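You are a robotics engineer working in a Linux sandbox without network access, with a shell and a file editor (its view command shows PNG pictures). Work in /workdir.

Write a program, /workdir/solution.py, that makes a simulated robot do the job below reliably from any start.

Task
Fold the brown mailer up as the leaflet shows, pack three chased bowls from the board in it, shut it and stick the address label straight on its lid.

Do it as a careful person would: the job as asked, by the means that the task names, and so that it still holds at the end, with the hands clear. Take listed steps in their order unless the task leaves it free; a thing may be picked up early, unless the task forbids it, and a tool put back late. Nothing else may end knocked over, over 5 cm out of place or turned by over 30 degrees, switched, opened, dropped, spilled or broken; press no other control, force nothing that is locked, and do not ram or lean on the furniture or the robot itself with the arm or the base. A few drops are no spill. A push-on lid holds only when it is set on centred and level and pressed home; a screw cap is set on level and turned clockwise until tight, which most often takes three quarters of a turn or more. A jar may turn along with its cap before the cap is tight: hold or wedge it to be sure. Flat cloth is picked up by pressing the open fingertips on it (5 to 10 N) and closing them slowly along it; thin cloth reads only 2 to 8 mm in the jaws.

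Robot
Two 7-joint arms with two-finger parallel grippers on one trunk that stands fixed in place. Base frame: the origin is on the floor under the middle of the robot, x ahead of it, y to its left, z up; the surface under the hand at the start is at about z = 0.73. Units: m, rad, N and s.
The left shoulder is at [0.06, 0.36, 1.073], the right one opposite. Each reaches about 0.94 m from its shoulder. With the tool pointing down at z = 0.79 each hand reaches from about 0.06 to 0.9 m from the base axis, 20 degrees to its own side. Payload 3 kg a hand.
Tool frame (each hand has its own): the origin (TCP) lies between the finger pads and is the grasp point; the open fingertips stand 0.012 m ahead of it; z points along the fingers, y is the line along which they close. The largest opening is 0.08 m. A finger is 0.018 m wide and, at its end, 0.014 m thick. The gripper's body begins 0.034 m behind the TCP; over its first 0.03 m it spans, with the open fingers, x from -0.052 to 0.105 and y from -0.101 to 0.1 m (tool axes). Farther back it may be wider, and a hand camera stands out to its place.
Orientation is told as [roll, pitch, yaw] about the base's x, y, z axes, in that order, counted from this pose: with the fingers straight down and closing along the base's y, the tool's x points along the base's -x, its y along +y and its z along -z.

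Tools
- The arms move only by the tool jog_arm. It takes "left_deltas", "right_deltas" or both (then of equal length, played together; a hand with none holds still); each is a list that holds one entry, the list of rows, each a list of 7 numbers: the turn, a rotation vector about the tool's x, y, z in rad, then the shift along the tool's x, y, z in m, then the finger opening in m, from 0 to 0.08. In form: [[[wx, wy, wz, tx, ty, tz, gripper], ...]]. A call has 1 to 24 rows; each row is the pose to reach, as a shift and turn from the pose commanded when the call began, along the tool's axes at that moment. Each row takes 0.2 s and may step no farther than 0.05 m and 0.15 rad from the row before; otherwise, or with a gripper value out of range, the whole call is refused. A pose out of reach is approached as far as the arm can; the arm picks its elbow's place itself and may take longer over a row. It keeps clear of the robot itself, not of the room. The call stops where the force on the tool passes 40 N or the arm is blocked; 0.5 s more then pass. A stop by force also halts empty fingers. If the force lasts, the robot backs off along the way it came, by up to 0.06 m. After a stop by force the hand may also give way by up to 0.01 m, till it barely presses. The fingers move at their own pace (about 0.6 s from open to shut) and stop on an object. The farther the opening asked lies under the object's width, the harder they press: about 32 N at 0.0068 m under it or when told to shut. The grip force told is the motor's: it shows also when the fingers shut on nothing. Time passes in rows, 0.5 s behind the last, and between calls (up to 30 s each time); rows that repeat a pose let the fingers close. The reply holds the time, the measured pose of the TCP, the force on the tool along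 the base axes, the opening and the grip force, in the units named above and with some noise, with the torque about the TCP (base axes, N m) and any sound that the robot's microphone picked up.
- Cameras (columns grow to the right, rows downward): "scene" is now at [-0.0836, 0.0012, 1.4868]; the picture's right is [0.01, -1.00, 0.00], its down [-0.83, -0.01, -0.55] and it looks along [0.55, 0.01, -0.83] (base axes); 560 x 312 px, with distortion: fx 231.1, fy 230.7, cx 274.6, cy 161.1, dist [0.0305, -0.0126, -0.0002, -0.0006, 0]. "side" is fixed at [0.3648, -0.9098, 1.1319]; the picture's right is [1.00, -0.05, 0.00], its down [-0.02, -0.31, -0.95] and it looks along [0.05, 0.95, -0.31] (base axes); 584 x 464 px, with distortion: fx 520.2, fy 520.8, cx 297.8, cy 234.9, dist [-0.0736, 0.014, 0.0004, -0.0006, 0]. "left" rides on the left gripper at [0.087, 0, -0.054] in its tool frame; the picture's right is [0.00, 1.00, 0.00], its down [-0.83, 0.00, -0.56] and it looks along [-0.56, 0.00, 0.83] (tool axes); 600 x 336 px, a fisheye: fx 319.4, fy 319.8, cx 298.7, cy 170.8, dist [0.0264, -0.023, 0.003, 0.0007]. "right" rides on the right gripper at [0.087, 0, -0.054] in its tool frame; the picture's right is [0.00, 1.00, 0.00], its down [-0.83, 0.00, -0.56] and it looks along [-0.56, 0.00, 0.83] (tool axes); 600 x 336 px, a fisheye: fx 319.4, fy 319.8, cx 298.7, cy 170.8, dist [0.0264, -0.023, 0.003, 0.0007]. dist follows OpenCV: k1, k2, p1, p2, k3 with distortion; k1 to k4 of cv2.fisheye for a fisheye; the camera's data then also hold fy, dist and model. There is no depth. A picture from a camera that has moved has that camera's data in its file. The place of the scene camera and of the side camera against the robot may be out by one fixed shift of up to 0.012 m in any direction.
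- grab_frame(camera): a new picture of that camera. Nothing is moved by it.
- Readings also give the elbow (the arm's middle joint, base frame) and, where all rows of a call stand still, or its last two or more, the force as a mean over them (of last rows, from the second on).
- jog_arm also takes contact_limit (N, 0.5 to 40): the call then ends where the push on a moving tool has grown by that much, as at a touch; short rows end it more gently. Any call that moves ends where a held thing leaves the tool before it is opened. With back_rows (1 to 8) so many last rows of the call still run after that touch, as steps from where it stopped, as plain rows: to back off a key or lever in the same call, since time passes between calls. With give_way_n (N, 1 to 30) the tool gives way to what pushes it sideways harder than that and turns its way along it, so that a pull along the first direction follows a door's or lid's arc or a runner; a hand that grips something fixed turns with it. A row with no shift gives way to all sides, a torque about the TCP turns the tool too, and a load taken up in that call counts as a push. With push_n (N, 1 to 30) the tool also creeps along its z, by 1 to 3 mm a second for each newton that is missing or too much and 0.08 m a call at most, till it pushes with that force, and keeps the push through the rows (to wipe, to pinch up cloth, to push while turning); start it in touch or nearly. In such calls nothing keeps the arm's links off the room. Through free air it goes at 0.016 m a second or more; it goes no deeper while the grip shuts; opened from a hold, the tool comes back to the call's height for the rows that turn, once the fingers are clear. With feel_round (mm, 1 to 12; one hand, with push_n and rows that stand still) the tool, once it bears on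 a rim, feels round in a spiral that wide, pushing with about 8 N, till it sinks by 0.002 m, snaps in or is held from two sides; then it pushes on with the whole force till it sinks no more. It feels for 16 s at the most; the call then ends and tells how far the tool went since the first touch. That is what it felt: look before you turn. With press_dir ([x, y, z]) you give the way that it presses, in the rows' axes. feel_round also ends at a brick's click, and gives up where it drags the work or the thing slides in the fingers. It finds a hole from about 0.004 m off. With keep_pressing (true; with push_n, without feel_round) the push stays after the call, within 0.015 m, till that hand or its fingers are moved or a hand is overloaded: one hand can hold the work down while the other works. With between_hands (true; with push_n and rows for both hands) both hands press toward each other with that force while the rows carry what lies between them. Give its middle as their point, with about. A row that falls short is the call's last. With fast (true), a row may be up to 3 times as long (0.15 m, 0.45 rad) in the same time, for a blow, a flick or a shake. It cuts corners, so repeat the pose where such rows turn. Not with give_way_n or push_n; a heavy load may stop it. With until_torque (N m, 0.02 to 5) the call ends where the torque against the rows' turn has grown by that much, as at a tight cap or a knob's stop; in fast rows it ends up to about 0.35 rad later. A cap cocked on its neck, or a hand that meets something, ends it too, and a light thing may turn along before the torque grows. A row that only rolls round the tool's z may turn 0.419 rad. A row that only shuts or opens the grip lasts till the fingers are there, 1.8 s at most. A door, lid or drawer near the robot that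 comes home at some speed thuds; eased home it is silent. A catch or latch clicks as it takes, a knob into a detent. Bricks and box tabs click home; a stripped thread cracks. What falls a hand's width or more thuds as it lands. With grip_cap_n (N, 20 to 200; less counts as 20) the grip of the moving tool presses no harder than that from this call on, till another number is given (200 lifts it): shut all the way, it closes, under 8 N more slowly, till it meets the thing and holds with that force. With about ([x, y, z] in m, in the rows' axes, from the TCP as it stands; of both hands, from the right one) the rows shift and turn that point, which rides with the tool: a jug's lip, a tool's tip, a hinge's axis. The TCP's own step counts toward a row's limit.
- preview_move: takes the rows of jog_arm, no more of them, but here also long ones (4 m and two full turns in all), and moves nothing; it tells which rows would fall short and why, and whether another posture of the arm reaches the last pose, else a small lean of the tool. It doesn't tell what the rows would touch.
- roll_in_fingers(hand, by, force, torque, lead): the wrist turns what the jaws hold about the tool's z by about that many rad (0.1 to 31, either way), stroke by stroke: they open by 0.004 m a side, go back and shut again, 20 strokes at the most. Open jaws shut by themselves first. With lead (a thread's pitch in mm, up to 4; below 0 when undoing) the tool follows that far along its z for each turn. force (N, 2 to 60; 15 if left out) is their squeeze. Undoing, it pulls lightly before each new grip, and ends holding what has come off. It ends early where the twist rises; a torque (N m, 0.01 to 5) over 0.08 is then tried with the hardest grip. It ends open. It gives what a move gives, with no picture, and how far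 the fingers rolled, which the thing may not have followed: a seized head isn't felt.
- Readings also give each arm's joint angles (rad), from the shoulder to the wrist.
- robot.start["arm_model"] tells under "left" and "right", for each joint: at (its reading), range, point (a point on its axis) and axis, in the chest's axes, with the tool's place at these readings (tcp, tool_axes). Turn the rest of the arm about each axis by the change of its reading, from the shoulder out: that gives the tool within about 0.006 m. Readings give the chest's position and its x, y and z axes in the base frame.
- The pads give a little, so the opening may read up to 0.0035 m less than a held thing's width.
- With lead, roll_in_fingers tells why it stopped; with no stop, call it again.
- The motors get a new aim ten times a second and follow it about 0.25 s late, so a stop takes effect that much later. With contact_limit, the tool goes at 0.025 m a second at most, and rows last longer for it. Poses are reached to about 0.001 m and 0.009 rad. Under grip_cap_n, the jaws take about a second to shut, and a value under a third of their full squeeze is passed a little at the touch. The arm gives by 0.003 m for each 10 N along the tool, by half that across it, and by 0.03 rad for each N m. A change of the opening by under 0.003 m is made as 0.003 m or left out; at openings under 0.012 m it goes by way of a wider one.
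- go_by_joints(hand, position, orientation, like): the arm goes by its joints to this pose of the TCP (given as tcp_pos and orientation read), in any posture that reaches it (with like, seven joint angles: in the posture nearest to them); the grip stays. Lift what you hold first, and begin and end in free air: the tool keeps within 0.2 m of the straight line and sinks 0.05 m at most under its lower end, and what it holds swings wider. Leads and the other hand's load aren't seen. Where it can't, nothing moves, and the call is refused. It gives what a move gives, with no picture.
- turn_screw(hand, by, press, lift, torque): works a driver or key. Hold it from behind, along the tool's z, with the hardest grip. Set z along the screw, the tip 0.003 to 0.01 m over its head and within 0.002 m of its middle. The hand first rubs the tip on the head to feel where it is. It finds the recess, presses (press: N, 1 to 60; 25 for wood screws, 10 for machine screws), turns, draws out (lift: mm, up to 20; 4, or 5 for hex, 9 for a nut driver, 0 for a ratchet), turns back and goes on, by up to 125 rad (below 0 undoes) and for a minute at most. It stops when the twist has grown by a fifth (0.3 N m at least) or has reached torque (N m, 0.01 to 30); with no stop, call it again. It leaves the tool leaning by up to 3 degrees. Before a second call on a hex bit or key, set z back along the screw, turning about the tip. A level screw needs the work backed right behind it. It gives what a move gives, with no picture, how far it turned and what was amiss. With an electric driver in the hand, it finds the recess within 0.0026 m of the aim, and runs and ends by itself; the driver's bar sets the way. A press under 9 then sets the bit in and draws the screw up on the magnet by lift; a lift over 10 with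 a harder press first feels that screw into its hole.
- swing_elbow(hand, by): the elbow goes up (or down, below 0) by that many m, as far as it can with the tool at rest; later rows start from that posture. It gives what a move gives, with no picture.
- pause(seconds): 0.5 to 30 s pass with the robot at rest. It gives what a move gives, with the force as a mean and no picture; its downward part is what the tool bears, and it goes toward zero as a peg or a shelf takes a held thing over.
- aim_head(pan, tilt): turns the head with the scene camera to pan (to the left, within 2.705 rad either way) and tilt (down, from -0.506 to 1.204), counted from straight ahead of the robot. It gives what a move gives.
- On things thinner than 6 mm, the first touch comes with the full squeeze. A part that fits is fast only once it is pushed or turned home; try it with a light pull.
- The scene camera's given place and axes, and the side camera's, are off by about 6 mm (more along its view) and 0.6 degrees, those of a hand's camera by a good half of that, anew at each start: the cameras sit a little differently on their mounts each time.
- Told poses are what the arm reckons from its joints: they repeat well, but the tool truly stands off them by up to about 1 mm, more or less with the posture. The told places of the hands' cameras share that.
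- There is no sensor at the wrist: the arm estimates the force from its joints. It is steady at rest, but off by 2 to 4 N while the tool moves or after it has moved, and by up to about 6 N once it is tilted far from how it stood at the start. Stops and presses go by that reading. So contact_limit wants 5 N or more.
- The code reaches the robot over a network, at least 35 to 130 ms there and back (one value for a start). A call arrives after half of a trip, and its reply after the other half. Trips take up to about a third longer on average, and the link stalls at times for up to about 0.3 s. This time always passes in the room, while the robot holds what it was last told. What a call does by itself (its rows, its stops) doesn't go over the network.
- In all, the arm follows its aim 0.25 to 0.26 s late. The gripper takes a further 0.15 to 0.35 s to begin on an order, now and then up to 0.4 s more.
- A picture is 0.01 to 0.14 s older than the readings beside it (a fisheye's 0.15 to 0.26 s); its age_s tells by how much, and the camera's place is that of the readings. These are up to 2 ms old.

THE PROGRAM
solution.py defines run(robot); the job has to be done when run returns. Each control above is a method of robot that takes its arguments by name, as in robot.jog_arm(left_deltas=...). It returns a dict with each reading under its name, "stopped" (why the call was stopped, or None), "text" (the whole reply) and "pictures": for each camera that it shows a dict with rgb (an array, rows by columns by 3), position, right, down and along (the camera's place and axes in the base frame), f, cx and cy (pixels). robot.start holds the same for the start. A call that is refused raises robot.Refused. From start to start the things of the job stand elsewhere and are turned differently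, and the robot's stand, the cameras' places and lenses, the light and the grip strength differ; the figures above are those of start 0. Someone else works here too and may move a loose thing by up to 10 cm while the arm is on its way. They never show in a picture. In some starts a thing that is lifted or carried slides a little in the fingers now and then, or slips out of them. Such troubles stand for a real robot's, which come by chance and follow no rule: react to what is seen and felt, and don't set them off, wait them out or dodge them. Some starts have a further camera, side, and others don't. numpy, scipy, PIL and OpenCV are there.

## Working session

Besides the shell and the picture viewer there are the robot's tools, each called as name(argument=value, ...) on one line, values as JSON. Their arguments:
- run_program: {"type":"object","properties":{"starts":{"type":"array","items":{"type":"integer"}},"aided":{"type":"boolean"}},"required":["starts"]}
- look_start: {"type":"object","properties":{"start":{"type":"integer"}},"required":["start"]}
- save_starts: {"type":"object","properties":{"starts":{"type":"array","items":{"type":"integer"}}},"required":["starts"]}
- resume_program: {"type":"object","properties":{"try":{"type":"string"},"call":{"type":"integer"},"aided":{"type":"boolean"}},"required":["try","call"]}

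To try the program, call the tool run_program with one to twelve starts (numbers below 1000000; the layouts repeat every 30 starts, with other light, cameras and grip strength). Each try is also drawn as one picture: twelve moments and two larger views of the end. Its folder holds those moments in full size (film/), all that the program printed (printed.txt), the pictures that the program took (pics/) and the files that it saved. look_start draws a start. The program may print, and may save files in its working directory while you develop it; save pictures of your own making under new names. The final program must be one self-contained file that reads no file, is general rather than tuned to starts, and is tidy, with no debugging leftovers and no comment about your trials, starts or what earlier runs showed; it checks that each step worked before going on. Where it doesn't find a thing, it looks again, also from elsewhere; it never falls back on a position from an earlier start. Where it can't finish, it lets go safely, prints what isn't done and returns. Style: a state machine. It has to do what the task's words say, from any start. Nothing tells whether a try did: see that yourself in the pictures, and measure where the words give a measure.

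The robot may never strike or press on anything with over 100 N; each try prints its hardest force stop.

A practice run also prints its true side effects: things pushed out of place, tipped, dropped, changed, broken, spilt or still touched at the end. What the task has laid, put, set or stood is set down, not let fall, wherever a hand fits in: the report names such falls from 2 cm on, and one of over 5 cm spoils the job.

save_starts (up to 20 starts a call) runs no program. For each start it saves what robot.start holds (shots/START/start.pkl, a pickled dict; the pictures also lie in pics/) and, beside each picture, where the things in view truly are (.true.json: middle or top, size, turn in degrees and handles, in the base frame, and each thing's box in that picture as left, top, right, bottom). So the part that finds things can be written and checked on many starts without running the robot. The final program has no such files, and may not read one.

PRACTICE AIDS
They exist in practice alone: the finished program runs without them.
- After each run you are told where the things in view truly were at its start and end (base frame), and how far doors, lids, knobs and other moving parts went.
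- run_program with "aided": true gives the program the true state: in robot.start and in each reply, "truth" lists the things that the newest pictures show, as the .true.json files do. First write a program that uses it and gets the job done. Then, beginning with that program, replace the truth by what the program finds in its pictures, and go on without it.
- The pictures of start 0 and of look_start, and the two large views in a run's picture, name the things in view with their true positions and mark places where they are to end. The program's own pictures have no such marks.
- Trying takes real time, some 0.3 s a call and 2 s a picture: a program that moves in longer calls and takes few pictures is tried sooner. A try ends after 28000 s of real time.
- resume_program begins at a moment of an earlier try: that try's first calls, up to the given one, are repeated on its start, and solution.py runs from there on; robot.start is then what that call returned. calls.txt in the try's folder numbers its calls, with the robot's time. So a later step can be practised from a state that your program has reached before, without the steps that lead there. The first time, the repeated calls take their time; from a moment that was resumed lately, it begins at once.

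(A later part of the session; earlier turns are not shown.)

```bash
cd /workdir; cat src/b_arms.py
```

```text
# ---------------------------------------------------------------- the arms

TABLE = Pose((0, 0, 730), turn(EZ, -90))    # the working frame, as the robot's base sees it
TO_TABLE = TABLE.inverse()
UPSIDE_DOWN = np.diag([-1.0, 1.0, -1.0])    # the tool's axes where its orientation reads zero
UPPER_ARM = 2
SHOULDER, WRIST = vec(360, 60, 343), vec(0, 0, -207)
REACH = 770.0                   # how far from its shoulder a hand stands upright on the table
ROOMY = 350.0                   # a wrist this far from its shoulder leaves the elbow room
STRAY = 30.0                    # mm by which a move by the joints may leave the straight line
ROW_SHIFT, ROW_TURN, ROWS = 48.0, 8.4, 24
GENTLE = 3.0                    # mm a row for coming into touch
OVERLOAD, SLIPPED = "passed its limit", "the held thing left"
MID_HEADING = -52.0             # the middle of the wrist's range


class Failed(Exception):
    """A step did not work out."""


def lean_and_heading(side, R):
    """Splits a hand's axes into a lean (rotation vector) and a heading within the wrist's range."""
    axis = np.cross(EZ, -R[:, 2])
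    size = np.linalg.norm(axis)
    lean = axis * np.arctan2(size, -R[2, 2]) / max(size, 1e-9)
    camera = Rotation.from_rotvec(-lean).apply(R[:, 0])
    heading = np.degrees(np.arctan2(camera[1], side * camera[0]))
    return lean, MID_HEADING + wrap(heading - MID_HEADING)


def between(side, a, b, shares):
    """Poses on the way from a to b that keep the wrist within its range."""
    (lean_a, heading_a), (lean_b, heading_b) = lean_and_heading(side, a.R), lean_and_heading(side, b.R)
    return [Pose(a.p + s * (b.p - a.p),
                 Rotation.from_rotvec(lean_a + s * (lean_b - lean_a)).as_matrix()
                 @ attitude(side, heading_a + s * (heading_b - heading_a))) for s in shares]


def clear_of_shoulder(side, point):
    """The point, moved ahead if need be so that the elbow does not fold up to its stop."""
    x, y, z = point
    return vec(x, max(y, SHOULDER[1] + np.sqrt(max(340 ** 2 - (side * x - SHOULDER[0]) ** 2, 240 ** 2))), z)


def upright_or_leaning(side, point):
    """The pose of a hand over the point; near the shoulder its wrist leans ahead, to spare the elbow its stop."""
    short = clear_of_shoulder(side, point)[1] - point[1] - 15
    return place(point, attitude(side, -90, np.clip(short / 3.8, 0, 25), 90), (0, 0, 0))


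def turn_size(a, b):
    return np.degrees(Rotation.from_matrix(a.R.T @ b.R).magnitude())


class Hand:
    """What one hand was last told (aim, opening) and what it last reported."""

    def __init__(self, side, start):
        self.side, self.name = side, HAND[side]
        self.model = {key: np.array(value) for key, value in start["arm_model"][self.name].items()
                      if key in ("at", "range", "point", "axis", "tcp", "tool_axes")}
        self.chest = TO_TABLE @ Pose(1000 * np.array(start["chest position"]))
        self.limits = self.model["range"].T + [[0.12], [-0.12]]
        self.read(start)
        self.aim, self.opening, self.grips = self.pose, min(self.width, 80.0), False

    def read(self, reply):
        R = Rotation.from_euler("xyz", reply[f"{self.name}_orientation"]).as_matrix() @ UPSIDE_DOWN
        self.pose = TO_TABLE @ Pose(1000 * np.array(reply[f"{self.name}_tcp_pos"]), R)
        self.force = TO_TABLE.R @ reply[f"{self.name}_contact_force"]
        self.width = 1000 * reply[f"{self.name}_gripper_width"]
        self.joints = np.array(reply[f"{self.name}_joint angles"])

    def linkage(self, joints):
        """The joints' places and the tool's pose at these joint angles."""
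        pose, points = self.chest, []
        for point, axis, angle in zip(1000 * self.model["point"], self.model["axis"], joints - self.model["at"]):
            points.append(pose(point))
            pose = pose @ hinge(point, axis / np.linalg.norm(axis), np.degrees(angle))
        return np.array(points), pose @ Pose(1000 * self.model["tcp"], self.model["tool_axes"].T)

    def swivel(self, joints):
        """How far the elbow is swung outward about the line from shoulder to wrist."""
        shoulder, elbow, wrist = self.linkage(joints)[0][1::2]
        level = np.cross(wrist - shoulder, EZ)
        up = np.cross(level, wrist - shoulder) / np.linalg.norm(wrist - shoulder)
        return np.degrees(np.arctan2(self.side * level @ (elbow - shoulder), up @ (elbow - shoulder)))

    def solve(self, pose, joints, misposture):
        """Joint angles near `joints` that put the tool at `pose` and keep `misposture` small."""
        def misfit(joints):
            tool = self.linkage(joints)[1]
            twist = Rotation.from_matrix(tool.R @ pose.R.T).as_rotvec()
            return np.hstack([tool.p - pose.p, 300 * twist, misposture(joints)])

        return optimize.least_squares(misfit, np.clip(joints, *self.limits), bounds=self.limits, ftol=1e-4).x

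    def posture(self, pose, elbow=0, wrist=None):
        """Joint angles for a pose, with the elbow swung out by `elbow`. The wrist's joints are near the angles
        given, or else where they come to as the tool leans over from upright."""
        def in_upright_plane(joints):
            return 2 * joints[UPPER_ARM]

        lean, heading = lean_and_heading(self.side, pose.R)
        upright = place(pose(WRIST), attitude(self.side, heading), WRIST)
        bearing = np.arctan2(SHOULDER[0] - self.side * upright.p[0], upright.p[1] - SHOULDER[1])
        if wrist:
            return self.solve(pose, [bearing, 0.3, 0, 2.4, *wrist], in_upright_plane)
        joints = self.solve(upright, [bearing, 0.2, 0, 2.2, 0, 0.9, bearing - np.radians(heading + 90)], in_upright_plane)
        shares = steps(0, 1, 12 / max(abs(elbow), np.degrees(np.linalg.norm(lean)), 1))
        for share, tilted in zip(shares, between(self.side, upright, pose, shares)):
            def swung_out(joints):
                return 0.05 * (self.swivel(joints) - share * elbow)

            joints = self.solve(place(pose(WRIST), tilted.R, WRIST), joints, swung_out if elbow else in_upright_plane)
        return joints

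    def route(self, first, last, splits=3):
        """Postures up to `last` that keep the tool near the straight line from where `first` has it."""
        joints = (first + last) / 2
        middle = between(self.side, self.linkage(first)[1], self.linkage(last)[1], [0.5])[0]
        stray = self.linkage(joints)[1]
        if not splits or np.linalg.norm(stray.p - middle.p) + turn_size(stray, middle) < STRAY:
            return [last]
        joints = self.solve(middle, joints, lambda other: 3 * (other - joints))
        return self.route(first, joints, splits - 1) + self.route(joints, last, splits - 1)

    def row(self, pose, opening):
        step = self.aim.inverse() @ pose
        return [*map(float, Rotation.from_matrix(step.R).as_rotvec()), *map(float, step.p / 1000), opening / 1000]


class Arms:
    """Moves the hands along lists of poses; a number in such a list sets the finger opening."""

    def __init__(self, robot):
        self.robot = robot
        self.hands = {side: Hand(side, robot.start) for side in HAND}
        self.clicks = 0
        self.trail = []     # the aims passed since the last move through free air

    def __getitem__(self, side):
        return self.hands[side]

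    def read(self, reply):
        self.clicks += sum(line.count("click") for line in re.findall("heard:.*", reply["text"]))
        for hand in self.hands.values():
            hand.read(reply)
        return reply

    def rows(self, paths, pace):
        """Cuts the paths into rows; the hands pass their n-th poses together."""
        legs = {}
        for side, path in paths.items():
            pose, opening, legs[side] = self[side].aim, self[side].opening, []
            for item in path:
                if isinstance(item, Pose):
                    legs[side].append((pose, item, opening))
                    pose = item
                else:
                    opening = float(item)
            if not path or not isinstance(path[-1], Pose):
                legs[side].append((pose, pose, opening))
        rows = {side: [] for side in paths}
        for n in range(max(map(len, legs.values()))):
            now = {side: leg[n] if n < len(leg) else (leg[-1][1], *leg[-1][1:]) for side, leg in legs.items()}
            count = 1
            for side, (a, b, _) in now.items():
                way = between(side, a, b, np.linspace(0, 1, 9))
                turned = 8 * max(map(turn_size, way, way[1:]))
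                count = max(count, np.linalg.norm(b.p - a.p) / pace, turned / ROW_TURN)
            for side, (a, b, opening) in now.items():
                rows[side] += [(pose, opening) for pose in between(side, a, b, steps(0, 1, 1 / count))]
        return rows

    def jog(self, rows):
        """One call of the robot; tells how many rows it played, and why if not all."""
        deltas = {f"{HAND[side]}_deltas": [[self[side].row(*row) for row in rows[side]]] for side in rows}
        reply = self.read(self.robot.jog_arm(**deltas))
        short = re.search("out of reach.*", reply["text"])
        trouble = reply["stopped"] or (short and short[0])
        row = trouble and re.search(r"row (\d+)", trouble)
        played = ROWS if not trouble else int(row[1]) - 1 if row else 0
        self.trail.append({side: [self[side].aim] + [pose for pose, _ in rows[side][:played]] for side in rows})
        for side in rows:
            self[side].aim, self[side].opening = rows[side][-1]
            self[side].grips &= not self[side].opening
        for side in HAND if reply["stopped"] else rows if trouble else ():
            self[side].aim = self[side].pose
        return played, trouble

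    def work(self, paths, pace=10.0, bears=(OVERLOAD, SLIPPED)):
        """Plays the paths at `pace` mm a row at most. The hands may be in touch with something.
        A few stops of the kinds that it `bears`, a jolt or card that yields to open fingers, are taken up again."""
        rows, setbacks = self.rows(paths, pace), 0
        resting = {side: [self[side].aim] for side in HAND if side not in paths}
        while any(rows.values()):
            played, trouble = self.jog({side: rows[side][:ROWS] for side in rows})
            rows = {side: rows[side][max(played - bool(trouble), 0):] for side in rows}
            for hand in self.hands.values():
                if hand.grips and (hand.width < 1 or f"({hand.name} hand): {SLIPPED}" in str(trouble)):
                    hand.grips, self.trail = False, []
                    raise Failed("what was held has slipped out of the fingers")
            if trouble:
                setbacks += 1
                if setbacks > 3 or not any(kind in trouble for kind in bears):
                    raise Failed(trouble)
                if resting:
                    self.jog(self.first_rows(resting))
                again = self.first_rows({side: [rows[side][0][1], rows[side][0][0]] for side in rows}, whole=True)
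                rows = {side: again[side] + rows[side][1:] for side in rows}

    def first_rows(self, paths, whole=False):
        return {side: rows if whole else rows[:ROWS] for side, rows in self.rows(paths, GENTLE).items()}

    def go(self, paths, pace=ROW_SHIFT):
        """A move that ends in free air, where the readings tell what the aims truly are."""
        self.trail = []
        self.work(paths, pace, bears=(SLIPPED,))
        self.trail = []
        for side in paths:
            self[side].aim = self[side].pose

    def retrace(self):
        """Takes the hands back the way they came, so that bent card unbends."""
        trail, self.trail = self.trail, []
        for paths in trail[::-1]:
            self.work({side: path[::-1] for side, path in paths.items()}, 20)

    def ease(self, *sides):
        """Takes the pressure off hands that press on something, without letting them slide."""
        self.work({side: [self[side].pose, self[side].pose.shifted(0, 0, 4)] for side in sides}, GENTLE)

    def travel(self, side, pose, elbow=0, wrist=None):
        """A move through free air that leaves the arm in a known posture."""
        posture, self.trail = self[side].posture(pose, elbow, wrist), []
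        if np.abs(posture - self[side].joints).max() < 0.03 or not self.swing(side, posture):
            self.go({side: [pose]}, 30)
            if np.abs(posture - self[side].joints).max() > 0.3:
                self.swing(side, posture)

    def swing(self, side, posture):
        """Takes the arm to a posture by its joints; tells whether the robot found a way there."""
        hand = self[side]
        for joints in hand.route(hand.joints, posture):
            goal = TABLE @ hand.linkage(joints)[1]
            orientation = Rotation.from_matrix(goal.R @ UPSIDE_DOWN).as_euler("xyz")
            try:
                reply = self.read(self.robot.go_by_joints(hand=hand.name, position=(goal.p / 1000).tolist(),
                                                          orientation=orientation.tolist(), like=joints.tolist()))
            except self.robot.Refused:
                return False
            hand.aim = hand.pose
            if reply["stopped"]:
                raise Failed(reply["stopped"])
        return True

    def grip(self, side, opening):
        self.work({side: [opening]})

    def seize(self, side, thing, thinnest, thickest):
        """Shuts the fingers on a thing; from then on every move watches that they keep it."""
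        self.grip(side, 0)
        self.trail = []
        if not thinnest < self[side].width < thickest:
            raise Failed(f"the {thing} is not in the fingers")
        self[side].grips = True

    def wait(self, seconds):
        self.read(self.robot.pause(seconds=seconds))
```

```bash
cd /workdir; cat src/c_moves.py; cat src/a_geo.py
```

```text
# ---------------------------------------------------------------- where a hand stands, in the mailer's frame

SIDE_CHAIN = ("outer", "top", "inner")
BOXED = {"front": 90, "back": 90,
         **{part(side, name): 90 for side in HAND for name in ("front ear", "back ear", *SIDE_CHAIN)}}
RIM = WALL_HEIGHT + CARD        # height of the finished walls and of the shut lid
FRONT_CORNER, BACK_CORNER = (-9, 0, TIP), (9, 0, TIP)   # edges of the shut fingertips

FRONT_HOLDS = {LEFT: (72, 28, 0), RIGHT: (82, 22, 21)}  # x, lean and elbow of a hand that holds the front wall
LIFTER_X, LIFTER_LEAN = 42.0, 14.0      # where the right hand takes the front wall, and how far it leans outward

LABEL_PLACE = (24, 0)
LABEL_FREE = 70.0               # so much of the held label stands out of the fingers
LABEL_LEAN = 48.0               # the held label stands this far off upright
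LABEL_TOUCH = LABEL_FREE * cos(LABEL_LEAN)

# Attitudes along a stroke: (crease angle, heading, lean, toward).
BACK_EAR_STROKE = [(-24, 8, 18, -5), (0, 0, 18, 0), (15, -20, 18, -15), (30, -40, 18, -20), (45, -50, 18, -20),
                   (80, -60, 18, -20), (100, -80, 22, -30), (115, -90, 24, -40), (135, -90, 24, -50),
                   (145, -90, 23, -65)]
FRONT_EAR_STROKE = [(-40, -150, 15, -90), (50, -150, 15, -90), (80, -135, 15, -90), (110, -120, 15, -90),
                    (130, -105, 12, -30), (150, -105, 15, 30)]


def springs_back_to(deepest):
    """The angle at which a crease comes to rest after it was folded to `deepest`."""
    return 0.616 * (deepest - 5)


def stroke_attitude(side, stroke, angle):
    at, heading, lean, toward = np.array(stroke, float).T
    heading, x, y = (np.interp(angle, at, values) for values in (heading, lean * cos(toward), lean * sin(toward)))
    return attitude(side, heading, np.hypot(x, y), np.degrees(np.arctan2(y, x)))


def against(point, normal, R):
    """The tool pose whose shut fingertips touch the plane through `point` from the side `normal`."""
    inward = R.T @ -normal
    reach = max((np.where(inward > 0, high, low) - (0, 0, TIP)) @ inward for low, high in hand_boxes(0)[:2])
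    return place(point + normal * reach, R)


def in_notch(side, box, out, z):
    """Shut fingertips `z` above the table and `out` mm out of the flat blank's notch between back ear and wing."""
    point = box((side * (130.5 + 0.87 * out), 123.5 + out / 2, z))
    R = attitude(RIGHT, max(yaw_of(box), -8) - 165)
    x, y, _ = SHOULDER * (side, 1, 1) - point
    lean = max(np.hypot(x, y) - REACH, 0) / 3.6
    return place(point + 14 * sin(lean) * EZ, turn(vec(-y, x, 0) / np.hypot(x, y), lean) @ R)


def wall_point(wall, x, height, angle, off=0.0):
    """A point `off` mm off the outer face of the front or back wall, `height` from its crease."""
    way = -1 if wall == "front" else 1
    return fold({wall: angle})[wall]((x, way * (HALF_DEPTH + height), -off))


def front_lift(angle, opening=80.0, gap=-3.0):
    """The right hand astride the front wall, which it lifts by its free edge with the near pad.
    The base comes up a little with it."""
    R = turn(EX, np.interp(angle, (0, 20, 40, 70, 90), (13, 22, 22, 10, 0))) @ attitude(RIGHT, 0, LIFTER_LEAN)
    edge = wall_point("front", LIFTER_X, FRONT_HEIGHT + gap * np.interp(angle, (35, 62), (1, 0)), angle)
    edge[2] += np.interp(angle, (0, 20, 70, 90), (0, 9, 9, 6))
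    return place(edge, R, (0, opening / 2, TIP - np.interp(angle, (55, 90), (11, 27.5))))


def front_press(angle):
    """The left fingertips flat on the free edge of the front wall."""
    edge = wall_point("front", -86, FRONT_HEIGHT, angle)
    return place(edge, attitude(LEFT, 0))


def front_pinch(side, x, angle, lean, height=41):
    upright = Pose((side * x, -HALF_DEPTH, MID + height), attitude(side, 0, lean, 0))
    return hinge(vec(0, -HALF_DEPTH, MID), -EX, angle - 90) @ upright


def back_lift(angle):
    """The right finger reaching in from the side under the tuck flap, while back wall and lid lie low."""
    point = wall_point("back", 68, 192, angle, np.interp(angle, (20, 90), (36.5, 14.5)))
    return place(point, attitude(RIGHT, -202, 45, 0))


def back_push(angle, height=198):
    R = attitude(RIGHT, -90, np.interp(angle, (55, 90, 130, 150), (-10, 0, 25, 18)), 90)
    return place(wall_point("back", np.interp(angle, (55, 125), (55, 20)), height, angle), R, BACK_CORNER)


def back_ear_push(side, angles, angle):
    """Opening and pose of a hand that straddles the back ear and pushes it with one pad."""
    name = part(side, "back ear")
    ear, R = fold({**angles, name: angle})[name], stroke_attitude(side, BACK_EAR_STROKE, angle)
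    opening, normal = np.interp(angle, (100, 136), (80, 52)), -ear.R[:, 2]
    inward = R.T @ -normal
    point = ear((side * np.interp(angle, (40, 136), (145, 150)), 81, 0))
    point = point + normal * (9 * abs(inward[0]) - 20 * min(inward[2], 0))
    return opening, place(point, R, (0, -np.sign(inward[1]) * opening / 2, TIP))


def front_ear_push(side, angles, angle):
    name = part(side, "front ear")
    ear = fold({**angles, name: angle})[name]
    return 0.0, against(ear((side * 143, -79, 0)), -ear.R[:, 2], stroke_attitude(side, FRONT_EAR_STROKE, angle))


def side_point(side, chain, distance):
    """A point on the outer face of the inner wall, `distance` from the base along the card, and its normal."""
    wall = fold({part(side, name): angle for name, angle in zip(SIDE_CHAIN, chain)})[part(side, "inner")]
    return wall((side * (HALF_WIDTH + distance), -5, 0)), -wall.R[:, 2]


def tipping(angle):
    """Tips the mailer backward about the crease of its back wall."""
    return hinge(vec(0, HALF_DEPTH, MID), -EX, angle)


def side_lift(side, angle, tipped=0.0):
    """The finger under the unfolded side: first its flank at the free edge, then its tip on the face."""
    R = attitude(side, -180, np.interp(angle, (20, 40, 60), (22, 30, 36)), np.interp(angle, (30, 60), (0, -35)))
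    if angle <= 50:
        edge = side_point(side, (angle, 0, 0), 112.8)[0] + (0, -20, 80 * sin(tipped))
        return place(edge, R, (9, 0, TIP - 19))
    point, normal = side_point(side, (angle, 0, 0), 96)
    return against(point + (0, -15, 0), normal, R)


def straddle(side, x, z, opening):
    """A hand astride the side wall, with the pad of its inner finger `x` from the middle."""
    return place((side * (x + opening / 2), -5, z), attitude(side, -90))


def lid_pinch(side, angle):
    """A hand that holds the back wall and the unfolded lid by the far end of the tuck flap."""
    return hinge(vec(0, HALF_DEPTH, MID), EX, angle - 90) @ Pose((side * 35, HALF_DEPTH, MID + 203), attitude(side, 0, 15))


def tuck_pinch(angle):
    flat = hinge(vec(0, TUCK_Y, MID), -EX, 90) @ Pose((-40, TUCK_Y, MID + 30), attitude(LEFT, 0))
    return fold({**BOXED, "tuck": angle})["tuck"] @ flat


def tuck_push(angle, opening=30):
    point = fold({**BOXED, "tuck": angle})["tuck"]((-40, TUCK_Y + np.interp(angle, (85, 95, 125), (40, 26, 33)), 0))
    return place(point + (0, np.interp(angle, (85, 95), (14, 0)) + opening / 2, 0), attitude(LEFT, 0))


def wing_push(side, angle):
    name = part(side, "wing")
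    wing = fold({**BOXED, name: angle})[name]
    R = attitude(side, -180, 62, np.interp(angle, (0, 90, 150), (10, 0, -22)))
    return against(wing((side * (WING_X + 33), LID_Y + 42, 0)), -wing.R[:, 2], R)


def lid_draw(angle):
    """The right fingertips flat on the lid's front crease; they bear on it to draw it off upright."""
    crease = fold({**BOXED, "lid": angle})["lid"]((0, TUCK_Y, MID))
    return place(crease + (0, 6, MID + 0.5 - np.interp(angle, (15, 30), (3, 0))), attitude(RIGHT, 0))


def lid_straddle(lid, tuck, level=0.0):
    """Opening and pose of a hand with one fingertip on the lid and one on the tuck flap, which it
    bends to `tuck`. As `level` goes to 1 the hand rights itself about the fingertip on the lid."""
    panels = fold({**BOXED, "lid": lid, "tuck": tuck})
    on_lid = panels["lid"]((0, TUCK_Y - 35, 0))
    _, y, z = on_lid - panels["tuck"]((0, TUCK_Y + 30, 0))
    opening, lean = np.hypot(y, z) + 5 * level, np.degrees(np.arctan2(z, y)) * (1 - level)
    return opening, place(on_lid + (4, 0, 0), attitude(RIGHT, 0, lean, -90) @ turn(EY, -14), (8, -opening / 2, TIP))


def backstop():
    """The open left hand behind the back wall, clear of a right hand that works on the lid."""
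    return place((0, HALF_DEPTH - 1, 46), turn(EY, -12) @ attitude(LEFT, 90, 23, 90), (-9, 47, TIP))


def label_pinch(way, y, z):
    """The right hand coming from the side `way`, with its pads in a plane that rises toward the robot
    and their leading corner at this depth and height."""
    return place((8 * way, y, z), attitude(RIGHT, -90 - 90 * way, LABEL_LEAN, -90) @ turn(EY, 58), FRONT_CORNER)


def held_label(way):
    """Where the pinched label should be in the tool's frame."""
    return label_pinch(way, 0, 0).inverse() @ Pose(R=turn(EX, LABEL_LEAN - 93)) @ Pose((0, LABEL_FREE - 40, 0))


def label_holder():
    """The left fingertips on the far end of the label, leaning back from the right hand."""
    return against(vec(LABEL_PLACE[0], LABEL_PLACE[1] + 27, RIM), EZ, attitude(LEFT, 90, 35, 80))


def label_lowered(way, height):
    """The pinch when the label's far edge lies in its place on the lid and the pads are `height` above it."""
    span = np.sqrt(LABEL_FREE ** 2 - min(height, LABEL_TOUCH) ** 2) - 1.5 * (height < LABEL_TOUCH)
    return label_pinch(way, 40 - span, RIM + height).shifted(*LABEL_PLACE, 0)
"""Folds a roll-end mailer, packs three bowls in it, shuts it and labels it.

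Lengths are in mm and angles in degrees, except where the robot's own calls are made.
The mailer's frame has its origin on the table under the middle of the base, X toward
the right side wall, Y toward the lid and Z up.
"""
import copy
import re
from collections import namedtuple

import cv2
import numpy as np
from scipy import ndimage, optimize
from scipy.spatial.transform import Rotation

LEFT, RIGHT = -1, 1
HAND = {LEFT: "left", RIGHT: "right"}
EX, EY, EZ = np.eye(3)


def vec(*values):
    return np.array(values, float)


def sin(angle):
    return np.sin(np.radians(angle))


def cos(angle):
    return np.cos(np.radians(angle))


def turn(axis, angle):
    return Rotation.from_rotvec(np.radians(angle) * np.asarray(axis, float)).as_matrix()


def wrap(angle):
    return (angle + 180) % 360 - 180


def steps(first, last, size):
    """Evenly spaced values after `first` up to `last`, at most `size` apart."""
    return np.linspace(first, last, int(np.ceil(abs(last - first) / size - 1e-9)) + 1)[1:]


class Pose:
    """A rigid placement; `a @ b` chains two, `a(points)` places points."""

    def __init__(self, p=(0, 0, 0), R=np.eye(3)):
        self.p, self.R = np.array(p, float), R

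    def __matmul__(self, other):
        return Pose(self(other.p), self.R @ other.R)

    def __call__(self, points):
        return np.asarray(points, float) @ self.R.T + self.p

    def inverse(self):
        return Pose(-self.R.T @ self.p, self.R.T)

    def shifted(self, *shift):
        return Pose(self.p + shift, self.R)


def yaw_of(pose):
    return np.degrees(np.arctan2(pose.R[1, 0], pose.R[0, 0]))


def hinge(point, axis, angle):
    R = turn(axis, angle)
    return Pose(point - R @ np.asarray(point, float), R)


# ---------------------------------------------------------------- the hand

TIP = 11.7                      # how far the fingertips stand ahead of the TCP
DOWN = np.diag([1.0, -1.0, -1.0])


def attitude(side, heading, lean=0.0, toward=0.0):
    """Axes of a hand that points down with its camera toward `heading` and whose wrist
    then leans toward `toward`. Headings count from outward (0) to backward (90)."""
    if side == LEFT:
        heading, toward = 180 - heading, 180 - toward
    return turn((-sin(toward), cos(toward), 0), lean) @ turn(EZ, heading) @ DOWN


def place(point, R, on_tool=(0, 0, TIP)):
    """The tool pose with axes R that brings the tool's point `on_tool` to `point`."""
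    return Pose(np.asarray(point, float) - R @ np.asarray(on_tool, float), R)


def hand_boxes(opening):
    """The gripper as boxes (low corner, high corner) in its tool frame, fingertips first."""
    half = opening / 2
    boxes = []
    for reach, top, end in ((14, -9, TIP), (19, -19, -9), (26, -34, -19)):
        boxes += [((-9, half, top), (9, half + reach, end)), ((-9, -half - reach, top), (9, -half, end))]
    boxes += [((-20, -102, -70), (20, 102, -34)), ((-26, -102, -108), (26, 102, -70)),
              ((-52, -16, -80), (-20, 16, -36)), ((20, -7, -85), (80, 7, -58)),
              ((70, -20, -85), (108, 20, -41)), ((-42, -42, -270), (42, 42, -108))]
    return np.array(boxes, float)


# ---------------------------------------------------------------- the blank

CARD = 3.0
MID = CARD / 2                  # the creases lie in the middle of the card
HALF_DEPTH, HALF_WIDTH = 59.0, 103.2
FRONT_HEIGHT, WALL_HEIGHT = 52.5, 53.2
WALL_TOP, INNER_HEIGHT = 6.7, 51.4
LID_DEPTH, TUCK_DEPTH = 114.4, 47.4
EAR_X, WING_X, WING_DEPTH = 100.0, 92.0, 44.0
LID_Y = HALF_DEPTH + WALL_HEIGHT
TUCK_Y = LID_Y + LID_DEPTH


def blank():
    """Panels of the flat blank: name -> (parent, point on its crease, crease axis, outline)."""
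    def mirrored(half):
        return half + [(-x, y) for x, y in half[::-1]]

    def arc(x, y, radius, first, last, count):
        return [(x + radius * cos(a), y + radius * sin(a)) for a in np.linspace(first, last, count)]

    edge, end = -HALF_DEPTH - FRONT_HEIGHT, TUCK_Y + TUCK_DEPTH
    panels = {
        "base": (None, (0, 0), EX, mirrored([(HALF_WIDTH, -HALF_DEPTH), (HALF_WIDTH, HALF_DEPTH)])),
        "front": ("base", (0, -HALF_DEPTH), -EX,
                  mirrored(arc(0, edge, 10, 80, 0, 5) + [(EAR_X, edge), (EAR_X, -HALF_DEPTH)])),
        "back": ("base", (0, HALF_DEPTH), EX, mirrored([(EAR_X, HALF_DEPTH), (EAR_X, LID_Y)])),
        "lid": ("back", (0, LID_Y), EX, mirrored([(WING_X, LID_Y), (WING_X, TUCK_Y)])),
        "tuck": ("lid", (0, TUCK_Y), EX, mirrored([(88, TUCK_Y)] + arc(68, end - 20, 20, 0, 90, 6))),
    }
    top_x = HALF_WIDTH + WALL_HEIGHT
    inner_x = top_x + WALL_TOP
    end_x = inner_x + INNER_HEIGHT
    ear = [(EAR_X, 62), (155, 62), (155, 95), (132, 109), (EAR_X, 110)]
    wing = [(WING_X, 114), (107, 120), (120, 131), (130, 146), (136, 164), (136, 204), (WING_X, 220)]
    inner = [(inner_x, -56.5), (end_x, -53.5), (end_x, -42), (end_x + 3, -42), (end_x + 3, -20), (end_x, -20)]
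    inner += [(x, -y) for x, y in inner[::-1]]
    for side, name in HAND.items():
        def add(part, parent, x, outline):
            panels[f"{name} {part}"] = (parent, (side * x, 0), -side * EY, [(side * u, v) for u, v in outline])

        add("front ear", "front", EAR_X, [(x, -y) for x, y in ear])
        add("back ear", "back", EAR_X, ear)
        add("wing", "lid", WING_X, wing)
        add("outer", "base", HALF_WIDTH, [(HALF_WIDTH, -60.5), (top_x, -60.5), (top_x, 60.5), (HALF_WIDTH, 60.5)])
        add("top", f"{name} outer", top_x, [(top_x, -58), (inner_x, -58), (inner_x, 58), (top_x, 58)])
        add("inner", f"{name} top", inner_x, inner)
    return {name: (parent, vec(*point, MID), axis, np.array([(x, y, MID) for x, y in outline]))
            for name, (parent, point, axis, outline) in panels.items()}


PANELS = blank()


def fold(angles):
    """For each panel, the pose that takes it from the flat blank to these crease angles."""
    poses = {}
    for name, (parent, point, axis, _) in PANELS.items():
        poses[name] = poses[parent] @ hinge(point, axis, angles.get(name, 0.0)) if parent else Pose()
    return poses


def part(side, name):
    return f"{HAND[side]} {name}"
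```

```bash
cd /workdir; cat dev/lg.py; cat dev/o; dev/o 086_start8 200 | head -60
```

```text
import sys,pickle,numpy as np
np.set_printoptions(precision=1,suppress=True,linewidth=220)
f=open(f'/workdir/runs/{sys.argv[1]}/log.pkl','rb'); L=[]
while f.peek(1): L.append(pickle.load(f))
a,b=float(sys.argv[2]),float(sys.argv[3])
H=sys.argv[4] if len(sys.argv)>4 else 'lr'
T=lambda p:np.array([-p[1],p[0],p[2]])
for i,r in enumerate(L):
    if a<=r['time']<=b:
        o=[]
        for h,k in (('left',-1),('right',1)):
            if h[0] in H:
                p=T(np.array(r[h+'_tcp_pos'])*1000)-(0,0,730)
                o.append(f"{h[0]} {p} F{np.round(T(r[h+'_contact_force']))} w{1000*r[h+'_gripper_width']:.0f}"+(f" q{np.round(r[h+'_joint angles'],2).tolist()}" if 'q' in H else ''))
        print(f"{r['time']:.0f}",*o,r['where'])
#!/bin/bash
sed -e 's/the force on the tool passed its limit at 40 N.*t=/OVER t=/; s/(the readings are.*//; s/<succeeds:2//' /workdir/runs/$1/out.txt | cut -c1-${2:-170}
find the things, attempt 1
   stock M=[-66.4 427.2] y-17 edge 315 mailer e-0,0,0 board e-0,-3,1  label e0,1,-0 [0.8 0.7 4. ] [-0.   0.   1.3]
   <9 t37> M=-67,427,-17 d=-0,-0,-0 e=-1,-0,0 q1.5
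lift the front wall, attempt 1
   <11 t59> M=-9,400,-2 d=-9,-2,-2 e=-1,0,0 q1.5
   <12 t96> M=4,400,-1 d=13,1,0 e=-1,0,-0 q1.2 F=90(89) LFE=0(0) RFE=0(0)
crease the front wall, attempt 1
   <13 t102> M=1,480,0 d=1,-0,0 e=1,1,0 q1.3
   <15 t139> M=0,485,-1 d=-1,5,-1 e=0,-0,0 q1.4 F=91(91) LFE=-24(-24) RFE=-25(-24)
start the back crease, attempt 1
   <17 t185> M=-1,480,0 d=-1,0,0 e=-0,-0,0 q1.4 F=89(89) B=22
lift the back wall, attempt 1
   <19 t223> M=-2,482,2 d=-1,2,1 e=0,0,1 q1.4 B=44
crease the back wall, attempt 1
   <21 t265> M=-2,480,1 d=0,-2,-1 e=-1,0,-0 q1.2 F=90 B=86
fold the left ears in, attempt 1
   <22 t281> M=-0,499,0 d=-0,-1,0 e=-0,0,0 q1.0 RBE=0(-13)
   <23 t322> M=-0,500,0 d=0,1,-0 e=-0,0,0 q1.1 F=89(89) B=80(80) LFE=82(83) LBE=75 RBE=0(-13)
raise the left side, attempt 1
   <24 t351> M=1,500,0 d=1,-0,-0 e=0,-0,0 q1.1 F=89(89) B=77(77) LO=45 RBE=0(-9)
roll the left side in, attempt 1
   <25 t357> M=1,500,0 d=-0,-0,0 e=-0,-0,0 q1.1 B=77(77) RBE=0(-9)
   <26 t369> M=-4,498,1 d=-5,-1,1 e=-6,0,1 q0.8 LBE=75(86) RBE=0(-9)
   <28 t423> M=1,498,0 d=5,-1,-1 e=0,-0,0 q1.2 F=89 B=90 LO=89(90) LT=90(70) LI=90(108)
roll the left side in, attempt 2
   <29 t435> M=1,498,1 d=0,0,0 e=0,-1,1 q1.1 LT=90(70) LI=90(108) RBE=0(-9)
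   <31 t479> M=3,497,0 d=1,-1,-1 e=-0,0,0 q1.2 F=89 B=87 LO=51(51) LT=56(48) LI=56(65)
roll the left side in, attempt 3
   <32 t492> M=1,496,1 d=-1,-1,1 e=-3,0,1 q1.1 LI=56(65) RBE=0(-9)
   !! stopped in row 10 (left hand): the force on the tool passed its limit at 44 N 
   !! stopped in row 7 (left hand): the force on the tool passed its limit at 44 N 
   !! stopped in row 8 (left hand): the force on the tool passed its limit at 49 N 
   !! stopped in row 8 (left hand): the force on the tool passed its limit at 48 N 
Trouble: stopped in row 8 (left hand): the force on the tool passed its limit at 48 N 
   !! stopped in row 3 (left hand): the force on the tool passed its limit at 45 N 
   !! stopped in row 3 (left hand): the force on the tool passed its limit at 47 N 
   <34 t543> M=8,497,0 d=7,0,-0 e=-1,-0,0 q1.1 F=89 B=86 LO=45(46) LT=41(73) LI=41(1)
Not done: roll the left side in; fold the right ears in; raise the right side; roll the right side in; pack the bowls; fold the tuck flap; fold the left wing; fold the right wing; bend the lid forward
```

```bash
cd /workdir; for s in 0 2 5 7 15 22 27 8 9 20 21; do echo "== $s"; dev/o 086_start$s 220 | grep -A3 -m1 "roll the left"; done
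```

```text
== 0
roll the left side in, attempt 1
   <25 t387> M=0,476,1 d=0,-0,-0 e=1,-0,1 q1.1 B=76(78) RBE=0(-10)
   <26 t400> M=-1,475,1 d=-1,-1,0 e=-1,0,1 q0.9 LBE=75(86) RBE=0(-10)
   !! heard: click, click t=436 roll_side:37<fold_side:10
== 2
roll the left side in, attempt 1
   <25 t360> M=-21,500,0 d=-0,-0,0 e=-1,-0,0 q1.1 B=77(77) RBE=0(-9)
   <26 t372> M=-27,498,1 d=-6,-1,1 e=-9,-0,0 q0.7 LBE=76(85) RBE=0(-9)
   !! stopped in row 2 (left hand): the held thing left the tool; the commanded pose is now the measured one t=394 roll_side:26<fold_side:10
== 5
roll the left side in, attempt 1
   <25 t375> M=35,500,0 d=0,-0,-0 e=-1,-0,0 q1.1 B=80(78) RBE=0(-11)
   <26 t387> M=30,498,1 d=-5,-1,1 e=-7,-1,1 q0.7 LBE=78(86) RBE=0(-11)
   !! heard: click, click t=427 roll_side:38<fold_side:10
== 7
roll the left side in, attempt 1
   <25 t360> M=1,503,-0 d=-0,1,-0 e=-0,1,-0 q1.2 B=77(77) RBE=0(-8)
   <26 t372> M=1,503,-0 d=0,-0,-0 e=-0,1,-0 q1.0 LBE=76(86) RBE=0(-8)
   <28 t427> M=-0,503,0 d=-1,0,0 e=-0,1,0 q1.2 F=88 B=90 LO=89(90) LT=90(70) LI=90(108)
== 15
roll the left side in, attempt 1
   <27 t404> M=-12,499,0 d=-0,-0,0 e=1,-1,0 q1.1 B=79(79) RBE=0(-10)
   <28 t416> M=-11,497,0 d=0,-2,0 e=2,-1,0 q1.0 LBE=77(86) RBE=0(-10)
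   !! stopped in row 2 (left hand): the held thing left the tool; the commanded pose is now the measured one t=434 roll_side:26<fold_side:10
== 22
roll the left side in, attempt 1
   <25 t358> M=-1,500,0 d=-1,-0,-0 e=1,-0,0 q1.1 B=78(78) RBE=0(-9)
   <26 t369> M=-2,498,0 d=-1,-1,0 e=-0,-1,0 q0.9 LBE=76(87) RBE=0(-9)
   !! stopped in row 2 (left hand): the held thing left the tool; the commanded pose is now the measured one t=392 roll_side:26<fold_side:10
== 27
roll the left side in, attempt 1
   <25 t372> M=35,500,0 d=-0,1,0 e=2,0,0 q1.0 B=76(78) RBE=0(-9)
   <26 t385> M=30,499,1 d=-5,-1,1 e=-3,0,1 q0.9 LBE=76(86) RBE=0(-9)
   !! heard: click, click t=421 roll_side:37<fold_side:10
== 8
roll the left side in, attempt 1
   <25 t357> M=1,500,0 d=-0,-0,0 e=-0,-0,0 q1.1 B=77(77) RBE=0(-9)
   <26 t369> M=-4,498,1 d=-5,-1,1 e=-6,0,1 q0.8 LBE=75(86) RBE=0(-9)
   <28 t423> M=1,498,0 d=5,-1,-1 e=0,-0,0 q1.2 F=89 B=90 LO=89(90) LT=90(70) LI=90(108)
== 9
roll the left side in, attempt 1
   <29 t444> M=0,529,0 d=-0,1,-0 e=-1,0,0 q1.1 B=78(78) RBE=0(-10)
   <30 t456> M=-1,528,0 d=-1,-1,0 e=-2,0,0 q0.8 LBE=76(86) RBE=0(-10)
   <32 t514> M=-0,528,0 d=0,-0,-0 e=-0,-0,0 q0.9 F=90 B=86 LO=50(51) LT=90(50) LI=90(63)
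== 20
roll the left side in, attempt 1
   <25 t368> M=-24,500,0 d=-0,-1,0 e=0,-1,0 q1.2 B=78(78) RBE=0(-10)
   <26 t380> M=-23,500,0 d=0,-0,0 e=-0,-1,0 q1.0 LBE=76(87) RBE=0(-10)
   <28 t435> M=-24,501,0 d=-0,0,-0 e=0,-1,0 q1.2 F=88 B=91 LO=89(90) LT=90(70) LI=90(108)
== 21
roll the left side in, attempt 1
   <27 t372> M=-52,583,-0 d=-0,1,-0 e=2,1,-0 q1.0 B=79(79) RBE=0(-8)
   <28 t384> M=-55,583,-0 d=-3,-1,0 e=-1,1,-0 q0.9 LBE=79(86) RBE=0(-8)
   <30 t435> M=-51,582,-1 d=4,-1,-1 e=2,1,-0 q0.9 F=88 B=87 LO=50(51) LT=83(50) LI=83(62)
```

```bash
cd /workdir; dev/o 086_start7 220 | grep -A12 -m1 "roll the left"; dev/o 086_start15 220 | grep -A14 -m1 "roll the left"; echo; python3 dev/lg.py 086_start20 380 436; echo; python3 dev/lg.py 086_start0 400 455
```

```text
roll the left side in, attempt 1
   <25 t360> M=1,503,-0 d=-0,1,-0 e=-0,1,-0 q1.2 B=77(77) RBE=0(-8)
   <26 t372> M=1,503,-0 d=0,-0,-0 e=-0,1,-0 q1.0 LBE=76(86) RBE=0(-8)
   <28 t427> M=-0,503,0 d=-1,0,0 e=-0,1,0 q1.2 F=88 B=90 LO=89(90) LT=90(70) LI=90(108)
roll the left side in, attempt 2
   <29 t438> M=0,502,0 d=1,-0,0 e=0,0,0 q1.3 LT=90(70) LI=90(108) RBE=0(-8)
   !! stopped in row 1 (left hand): the held thing left the tool; the commanded pose is now the measured one t=459 roll_side:28<fold_side:10
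   !! heard: click, click t=461 roll_side:28<fold_side:10
   <31 t486> M=-0,502,0 d=-0,0,0 e=-0,1,0 q1.2 F=89 B=91 LO=89(90) LT=90(90)
fold the right ears in, attempt 1
   <32 t502> M=-86,501,0 d=1,1,0 e=1,1,0 q1.1
   <33 t542> M=-87,502,0 d=-1,1,-0 e=-0,1,0 q1.2 RFE=81(82) RBE=79
raise the right side, attempt 1
roll the left side in, attempt 1
   <27 t404> M=-12,499,0 d=-0,-0,0 e=1,-1,0 q1.1 B=79(79) RBE=0(-10)
   <28 t416> M=-11,497,0 d=0,-2,0 e=2,-1,0 q1.0 LBE=77(86) RBE=0(-10)
   !! stopped in row 2 (left hand): the held thing left the tool; the commanded pose is now the measured one t=434 roll_side:26<fold_side:10
   <30 t473> M=-11,497,0 d=0,0,-0 e=1,-2,0 q1.2 F=90 B=92 LO=89(90) LT=89(70) LI=89(108)
roll the left side in, attempt 2
   <31 t483> M=-12,497,0 d=-1,-1,-0 e=1,-1,0 q1.3 LT=89(70) LI=89(108) RBE=0(-10)
   !! heard: click, click t=514 roll_side:37<fold_side:10
   <33 t529> M=-14,493,0 d=-1,-4,0 e=1,-1,0 q1.2 F=90 B=92 LO=89(90) LT=90(93)
fold the right ears in, attempt 1
   <34 t545> M=-107,497,0 d=-0,-3,0 e=1,-3,0 q1.0
   <35 t587> M=-107,499,0 d=-0,2,-0 e=1,-2,0 q1.1 RFE=83(84) RBE=76
raise the right side, attempt 1
   <36 t617> M=-110,499,0 d=-2,-0,0 e=-2,-2,0 q0.8 RO=44
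roll the right side in, attempt 1

380 l [-183.4  390.4  246.7] F[-0. -1.  0.] w0 r [ 11.2 550.  204. ] F[1. 0. 6.] w3 look:4<fold_side:8
383 l [-257.3  493.9  133.6] F[ 0. -0. -0.] w0 r [ 11.2 550.1 204. ] F[3. 1. 7.] w3 roll_side:20<fold_side:10
384 l [-256.7  493.1   63.5] F[ 1. -2. -0.] w56 r [ 11.2 549.9 203.9] F[3. 1. 8.] w3 roll_side:21<fold_side:10
390 l [-138.9  493.4   97.1] F[-2. -1. -1.] w56 r [ 11.2 550.  203.9] F[3. 1. 6.] w3 roll_side:22<fold_side:10
391 l [-121.7  493.9   67.2] F[-1. -1.  2.] w56 r [ 11.2 549.9 203.9] F[3. 0. 7.] w3 roll_side:22<fold_side:10
394 l [-121.8  493.9   67.2] F[-0. -0.  2.] w56 r [ 11.2 549.9 203.9] F[3. 0. 7.] w3 roll_side:23<fold_side:10
397 l [-106.8  494.4   25.8] F[ 0. -3.  2.] w43 r [ 10.9 549.7 203.9] F[2. 0. 8.] w3 roll_side:24<fold_side:10
398 l [-112.7  494.    24.6] F[ 2. -1.  0.] w30 r [ 11.5 550.  203.8] F[2. 1. 8.] w3 roll_side:26<fold_side:10
399 l [-112.8  494.    24.6] F[ 2. -1.  0.] w30 r [ 11.5 550.  203.8] F[1. 1. 8.] w3 roll_side:27<fold_side:10
400 l [-116.9  494.5   25. ] F[ 2.  0. -0.] w24 r [ 10.9 549.8 203.8] F[0. 1. 7.] w3 roll_side:26<fold_side:10
402 l [-117.   494.5   25. ] F[ 2.  0. -0.] w24 r [ 10.9 549.8 203.8] F[0. 0. 8.] w3 roll_side:27<fold_side:10
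403 l [-121.9  494.4   26.2] F[3. 0. 2.] w16 r [ 10.  549.4 203.9] F[-1.  0.  8.] w3 roll_side:26<fold_side:10
404 l [-122.   494.3   26.2] F[3. 0. 2.] w16 r [ 10.  549.4 203.9] F[-1.  0.  8.] w3 roll_side:27<fold_side:10
405 l [-121.7  495.1   23.4] F[-1. -6. 24.] w16 r [ 10.  549.1 203.8] F[-2.  1.  5.] w3 roll_side:28<fold_side:10
407 l [-121.8  495.2   23.4] F[-1. -6. 23.] w15 r [ 10.1 549.  203.8] F[-2.  1.  6.] w3 roll_side:29<fold_side:10
408 l [-122.   495.3   23.5] F[-2. -6. 22.] w15 r [ 10.1 549.  203.8] F[-2.  1.  6.] w3 roll_side:30<fold_side:10
410 l [-123.7  493.6   24.6] F[-2. -1. -0.] w9 r [ 10.5 549.6 203.8] F[0. 1. 7.] w3 roll_side:31<fold_side:10
411 l [-123.   494.2   25.1] F[ 2. -0.  0.] w26 r [ 10.8 549.6 203.6] F[0. 1. 7.] w3 roll_side:32<fold_side:10
412 l [-123.4  493.2   83.6] F[1. 0. 1.] w26 r [ 10.8 549.6 203.6] F[0. 1. 7.] w3 roll_side:34<fold_side:10
414 l [-122.6  494.6   80.1] F[ 0. -2. -1.] w0 r [ 10.8 549.6 203.6] F[0. 1. 8.] w3 roll_side:35<fold_side:10
415 l [-122.6  494.6   80.2] F[ 0. -2. -1.] w0 r [ 10.8 549.6 203.6] F[0. 1. 7.] w3 roll_side:36<fold_side:10
416 l [-122.9  495.    69.9] F[-1. -2.  7.] w0 r [ 10.8 549.5 203.6] F[0. 1. 7.] w3 roll_side:37<fold_side:10
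418 l [-122.2  495.    69.5] F[ -6. -12.  34.] w0 r [ 10.8 549.3 203.7] F[0. 1. 6.] w3 roll_side:38<fold_side:10
420 l [-122.2  495.1   69.5] F[ -6. -12.  34.] w0 r [ 10.8 549.3 203.7] F[0. 1. 6.] w3 roll_side:39<fold_side:10
421 l [-122.9  494.9   70.1] F[-1. -2.  6.] w0 r [ 10.8 549.8 203.8] F[0. 1. 8.] w3 roll_side:40<fold_side:10
422 l [-123.4  494.9  111.5] F[ 1. -1.  1.] w0 r [ 10.6 549.9 203.7] F[0. 1. 7.] w3 roll_side:41<fold_side:10
423 l [-123.2  495.2  111.3] F[ 1. -2.  1.] w0 r [ 10.8 550.3 203.7] F[ 1.  1. -1.] w3 let_go:1<fold_side:17
424 l [-123.3  495.2  111.3] F[ 1. -2.  1.] w0 r [ 11.1 550.4 204. ] F[ 1.  1. -1.] w30 let_go:2<fold_side:17
426 l [-123.3  495.1  111.3] F[-0. -1. -1.] w0 r [ 27.5 545.9 266. ] F[-1.  1. -1.] w30 let_go:4<fold_side:17
427 l [-123.2  495.3  111.3] F[-0. -2. -0.] w0 r [ 28.2 496.6 265.7] F[-0.  0. -0.] w30 fold_side:18<succeeds:2
428 l [-123.2  495.   111.4] F[ 0. -1. -0.] w0 r [ 40.9 483.  263.5] F[ 0. -1. -2.] w30 rest:2<look:3
429 l [-123.2  494.9  111.5] F[ 0. -1.  0.] w0 r [ 54.7 469.8 260.7] F[ 0.  0. -1.] w30 rest:2<look:3
431 l [-123.   494.8  111.5] F[-2. -2. -0.] w0 r [ 82.1 443.7 256.8] F[ 0.  0. -0.] w30 rest:2<look:3
432 l [-123.2  495.1  111.4] F[-1. -2. -0.] w0 r [136.8 390.9 246.6] F[0. 0. 0.] w30 rest:2<look:3
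434 l [-182.9  390.6  246.8] F[ 1. -1.  0.] w0 r [136.5 390.7 246.7] F[ 0. -0.  0.] w30 rest:2<look:3
435 l [-182.9  390.7  246.7] F[ 1. -0.  0.] w0 r [136.7 390.7 246.7] F[ 0. -0.  0.] w30 look:4<succeeds:2

402 l [-234.5  467.6  133.5] F[-2.  0.  0.] w0 r [ 34.1 525.8 204.2] F[-1.  0.  8.] w3 roll_side:20<fold_side:10
404 l [-234.1  467.7   63. ] F[-1.  0. -0.] w56 r [ 34.2 525.7 204.2] F[-1.  1.  7.] w3 roll_side:21<fold_side:10
409 l [-116.5  467.9   97.8] F[-5. -2. -2.] w55 r [ 34.8 525.2 204. ] F[1. 1. 6.] w3 roll_side:22<fold_side:10
411 l [-99.8 468.8  68.1] F[-4.  0.  3.] w55 r [ 34.8 525.2 204. ] F[1. 1. 6.] w3 roll_side:22<fold_side:10
414 l [-99.9 468.7  67.7] F[-3.  1.  3.] w56 r [ 34.8 525.2 204. ] F[1. 1. 6.] w3 roll_side:23<fold_side:10
417 l [-83.8 469.2  25.2] F[ 1. -1.  2.] w42 r [ 34.3 525.1 204. ] F[0. 2. 5.] w3 roll_side:24<fold_side:10
419 l [-90.4 469.5  25.3] F[2. 1. 0.] w30 r [ 33.9 525.1 204. ] F[-1.  1.  5.] w3 roll_side:26<fold_side:10
420 l [-90.5 469.5  25.3] F[2. 1. 0.] w30 r [ 33.9 525.  204. ] F[-1.  1.  5.] w3 roll_side:27<fold_side:10
421 l [-94.3 469.7  25.7] F[4. 2. 0.] w23 r [ 33.6 525.  204. ] F[-2.  2.  4.] w3 roll_side:26<fold_side:10
422 l [-94.6 469.3  25.8] F[3. 2. 1.] w23 r [ 33.4 525.1 204. ] F[-2.  1.  6.] w3 roll_side:27<fold_side:10
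423 l [-98.7 469.   27.2] F[2. 0. 3.] w14 r [ 33.3 525.  203.9] F[-2.  0.  6.] w3 roll_side:26<fold_side:10
424 l [-98.8 469.   27.2] F[ 1. -0.  5.] w14 r [ 33.3 525.  203.9] F[-3.  1.  5.] w3 roll_side:27<fold_side:10
426 l [-99.2 469.4  23.6] F[-1. -4. 23.] w14 r [ 33.3 524.7 203.8] F[-3.  1.  5.] w3 roll_side:28<fold_side:10
427 l [-99.4 469.5  23.6] F[-2. -3. 21.] w13 r [ 33.3 524.8 203.8] F[-2.  1.  4.] w3 roll_side:29<fold_side:10
429 l [-99.7 469.9  23.6] F[-5. -4. 22.] w12 r [ 33.3 524.7 203.8] F[-3.  1.  4.] w3 roll_side:30<fold_side:10
430 l [-100.3  468.8   24.1] F[-2.  1. -0.] w9 r [ 33.5 525.2 203.9] F[-1.  1.  4.] w3 roll_side:31<fold_side:10
432 l [-100.5  468.8   25.3] F[-2.  0.  0.] w26 r [ 33.6 525.2 203.8] F[-1.  1.  5.] w3 roll_side:32<fold_side:10
433 l [-101.1  468.7   84.3] F[ 0.  0. -1.] w26 r [ 33.7 525.3 203.8] F[-1.  1.  4.] w3 roll_side:34<fold_side:10
434 l [-99.7 469.6  79.3] F[-1.  0. -0.] w0 r [ 33.8 525.2 203.8] F[-1.  1.  5.] w3 roll_side:35<fold_side:10
435 l [-99.7 469.6  79.4] F[-1.  0. -0.] w0 r [ 33.8 525.4 203.9] F[-1.  0.  5.] w3 roll_side:36<fold_side:10
436 l [-99.8 469.1  69.1] F[-0.  2.  3.] w0 r [ 33.8 525.4 203.9] F[-1.  1.  5.] w3 roll_side:37<fold_side:10
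438 l [-98.1 469.2  67.7] F[-1. -7. 29.] w0 r [ 33.8 524.9 203.8] F[-2.  1.  6.] w3 roll_side:38<fold_side:10
440 l [-98.1 469.2  67.7] F[-2. -7. 30.] w0 r [ 33.9 524.5 203.7] F[-2.  1.  5.] w3 roll_side:39<fold_side:10
441 l [-100.3  468.8   68.2] F[-0.  1.  2.] w0 r [ 33.9 525.  203.8] F[-1.  1.  6.] w3 roll_side:40<fold_side:10
443 l [-100.1  468.9  111.7] F[-1. -1. -1.] w0 r [ 33.8 525.3 203.8] F[-1.  0.  5.] w3 roll_side:41<fold_side:10
444 l [-100.  469.  112.] F[-1. -1. -0.] w0 r [ 33.9 525.5 203.8] F[ 0.  1. -0.] w3 let_go:1<fold_side:17
445 l [-100.  469.  112.] F[-0. -1. -0.] w0 r [ 33.8 525.5 203.8] F[ 0.  1. -1.] w30 let_go:2<fold_side:17
446 l [-99.9 469.1 112. ] F[-0. -1. -1.] w0 r [ 50.5 521.9 266.8] F[ 0.  1. -1.] w30 let_go:4<fold_side:17
447 l [-100.1  468.6  112.1] F[-1. -1. -1.] w0 r [ 50.2 471.4 267. ] F[ 0. -0. -1.] w30 fold_side:18<succeeds:2
450 l [-100.  469.  112.] F[-2. -2. -1.] w0 r [159.1 365.7 247.3] F[-0.  1. -1.] w30 rest:2<look:3
452 l [-160.2  365.5  246.8] F[-1. -1. -0.] w0 r [159.1 365.3 246.9] F[-0.  1. -1.] w30 rest:2<look:3
453 l [-160.2  365.5  246.8] F[-0. -1. -0.] w0 r [159.3 365.3 247. ] F[-0.  1. -1.] w30 look:4<succeeds:2
```

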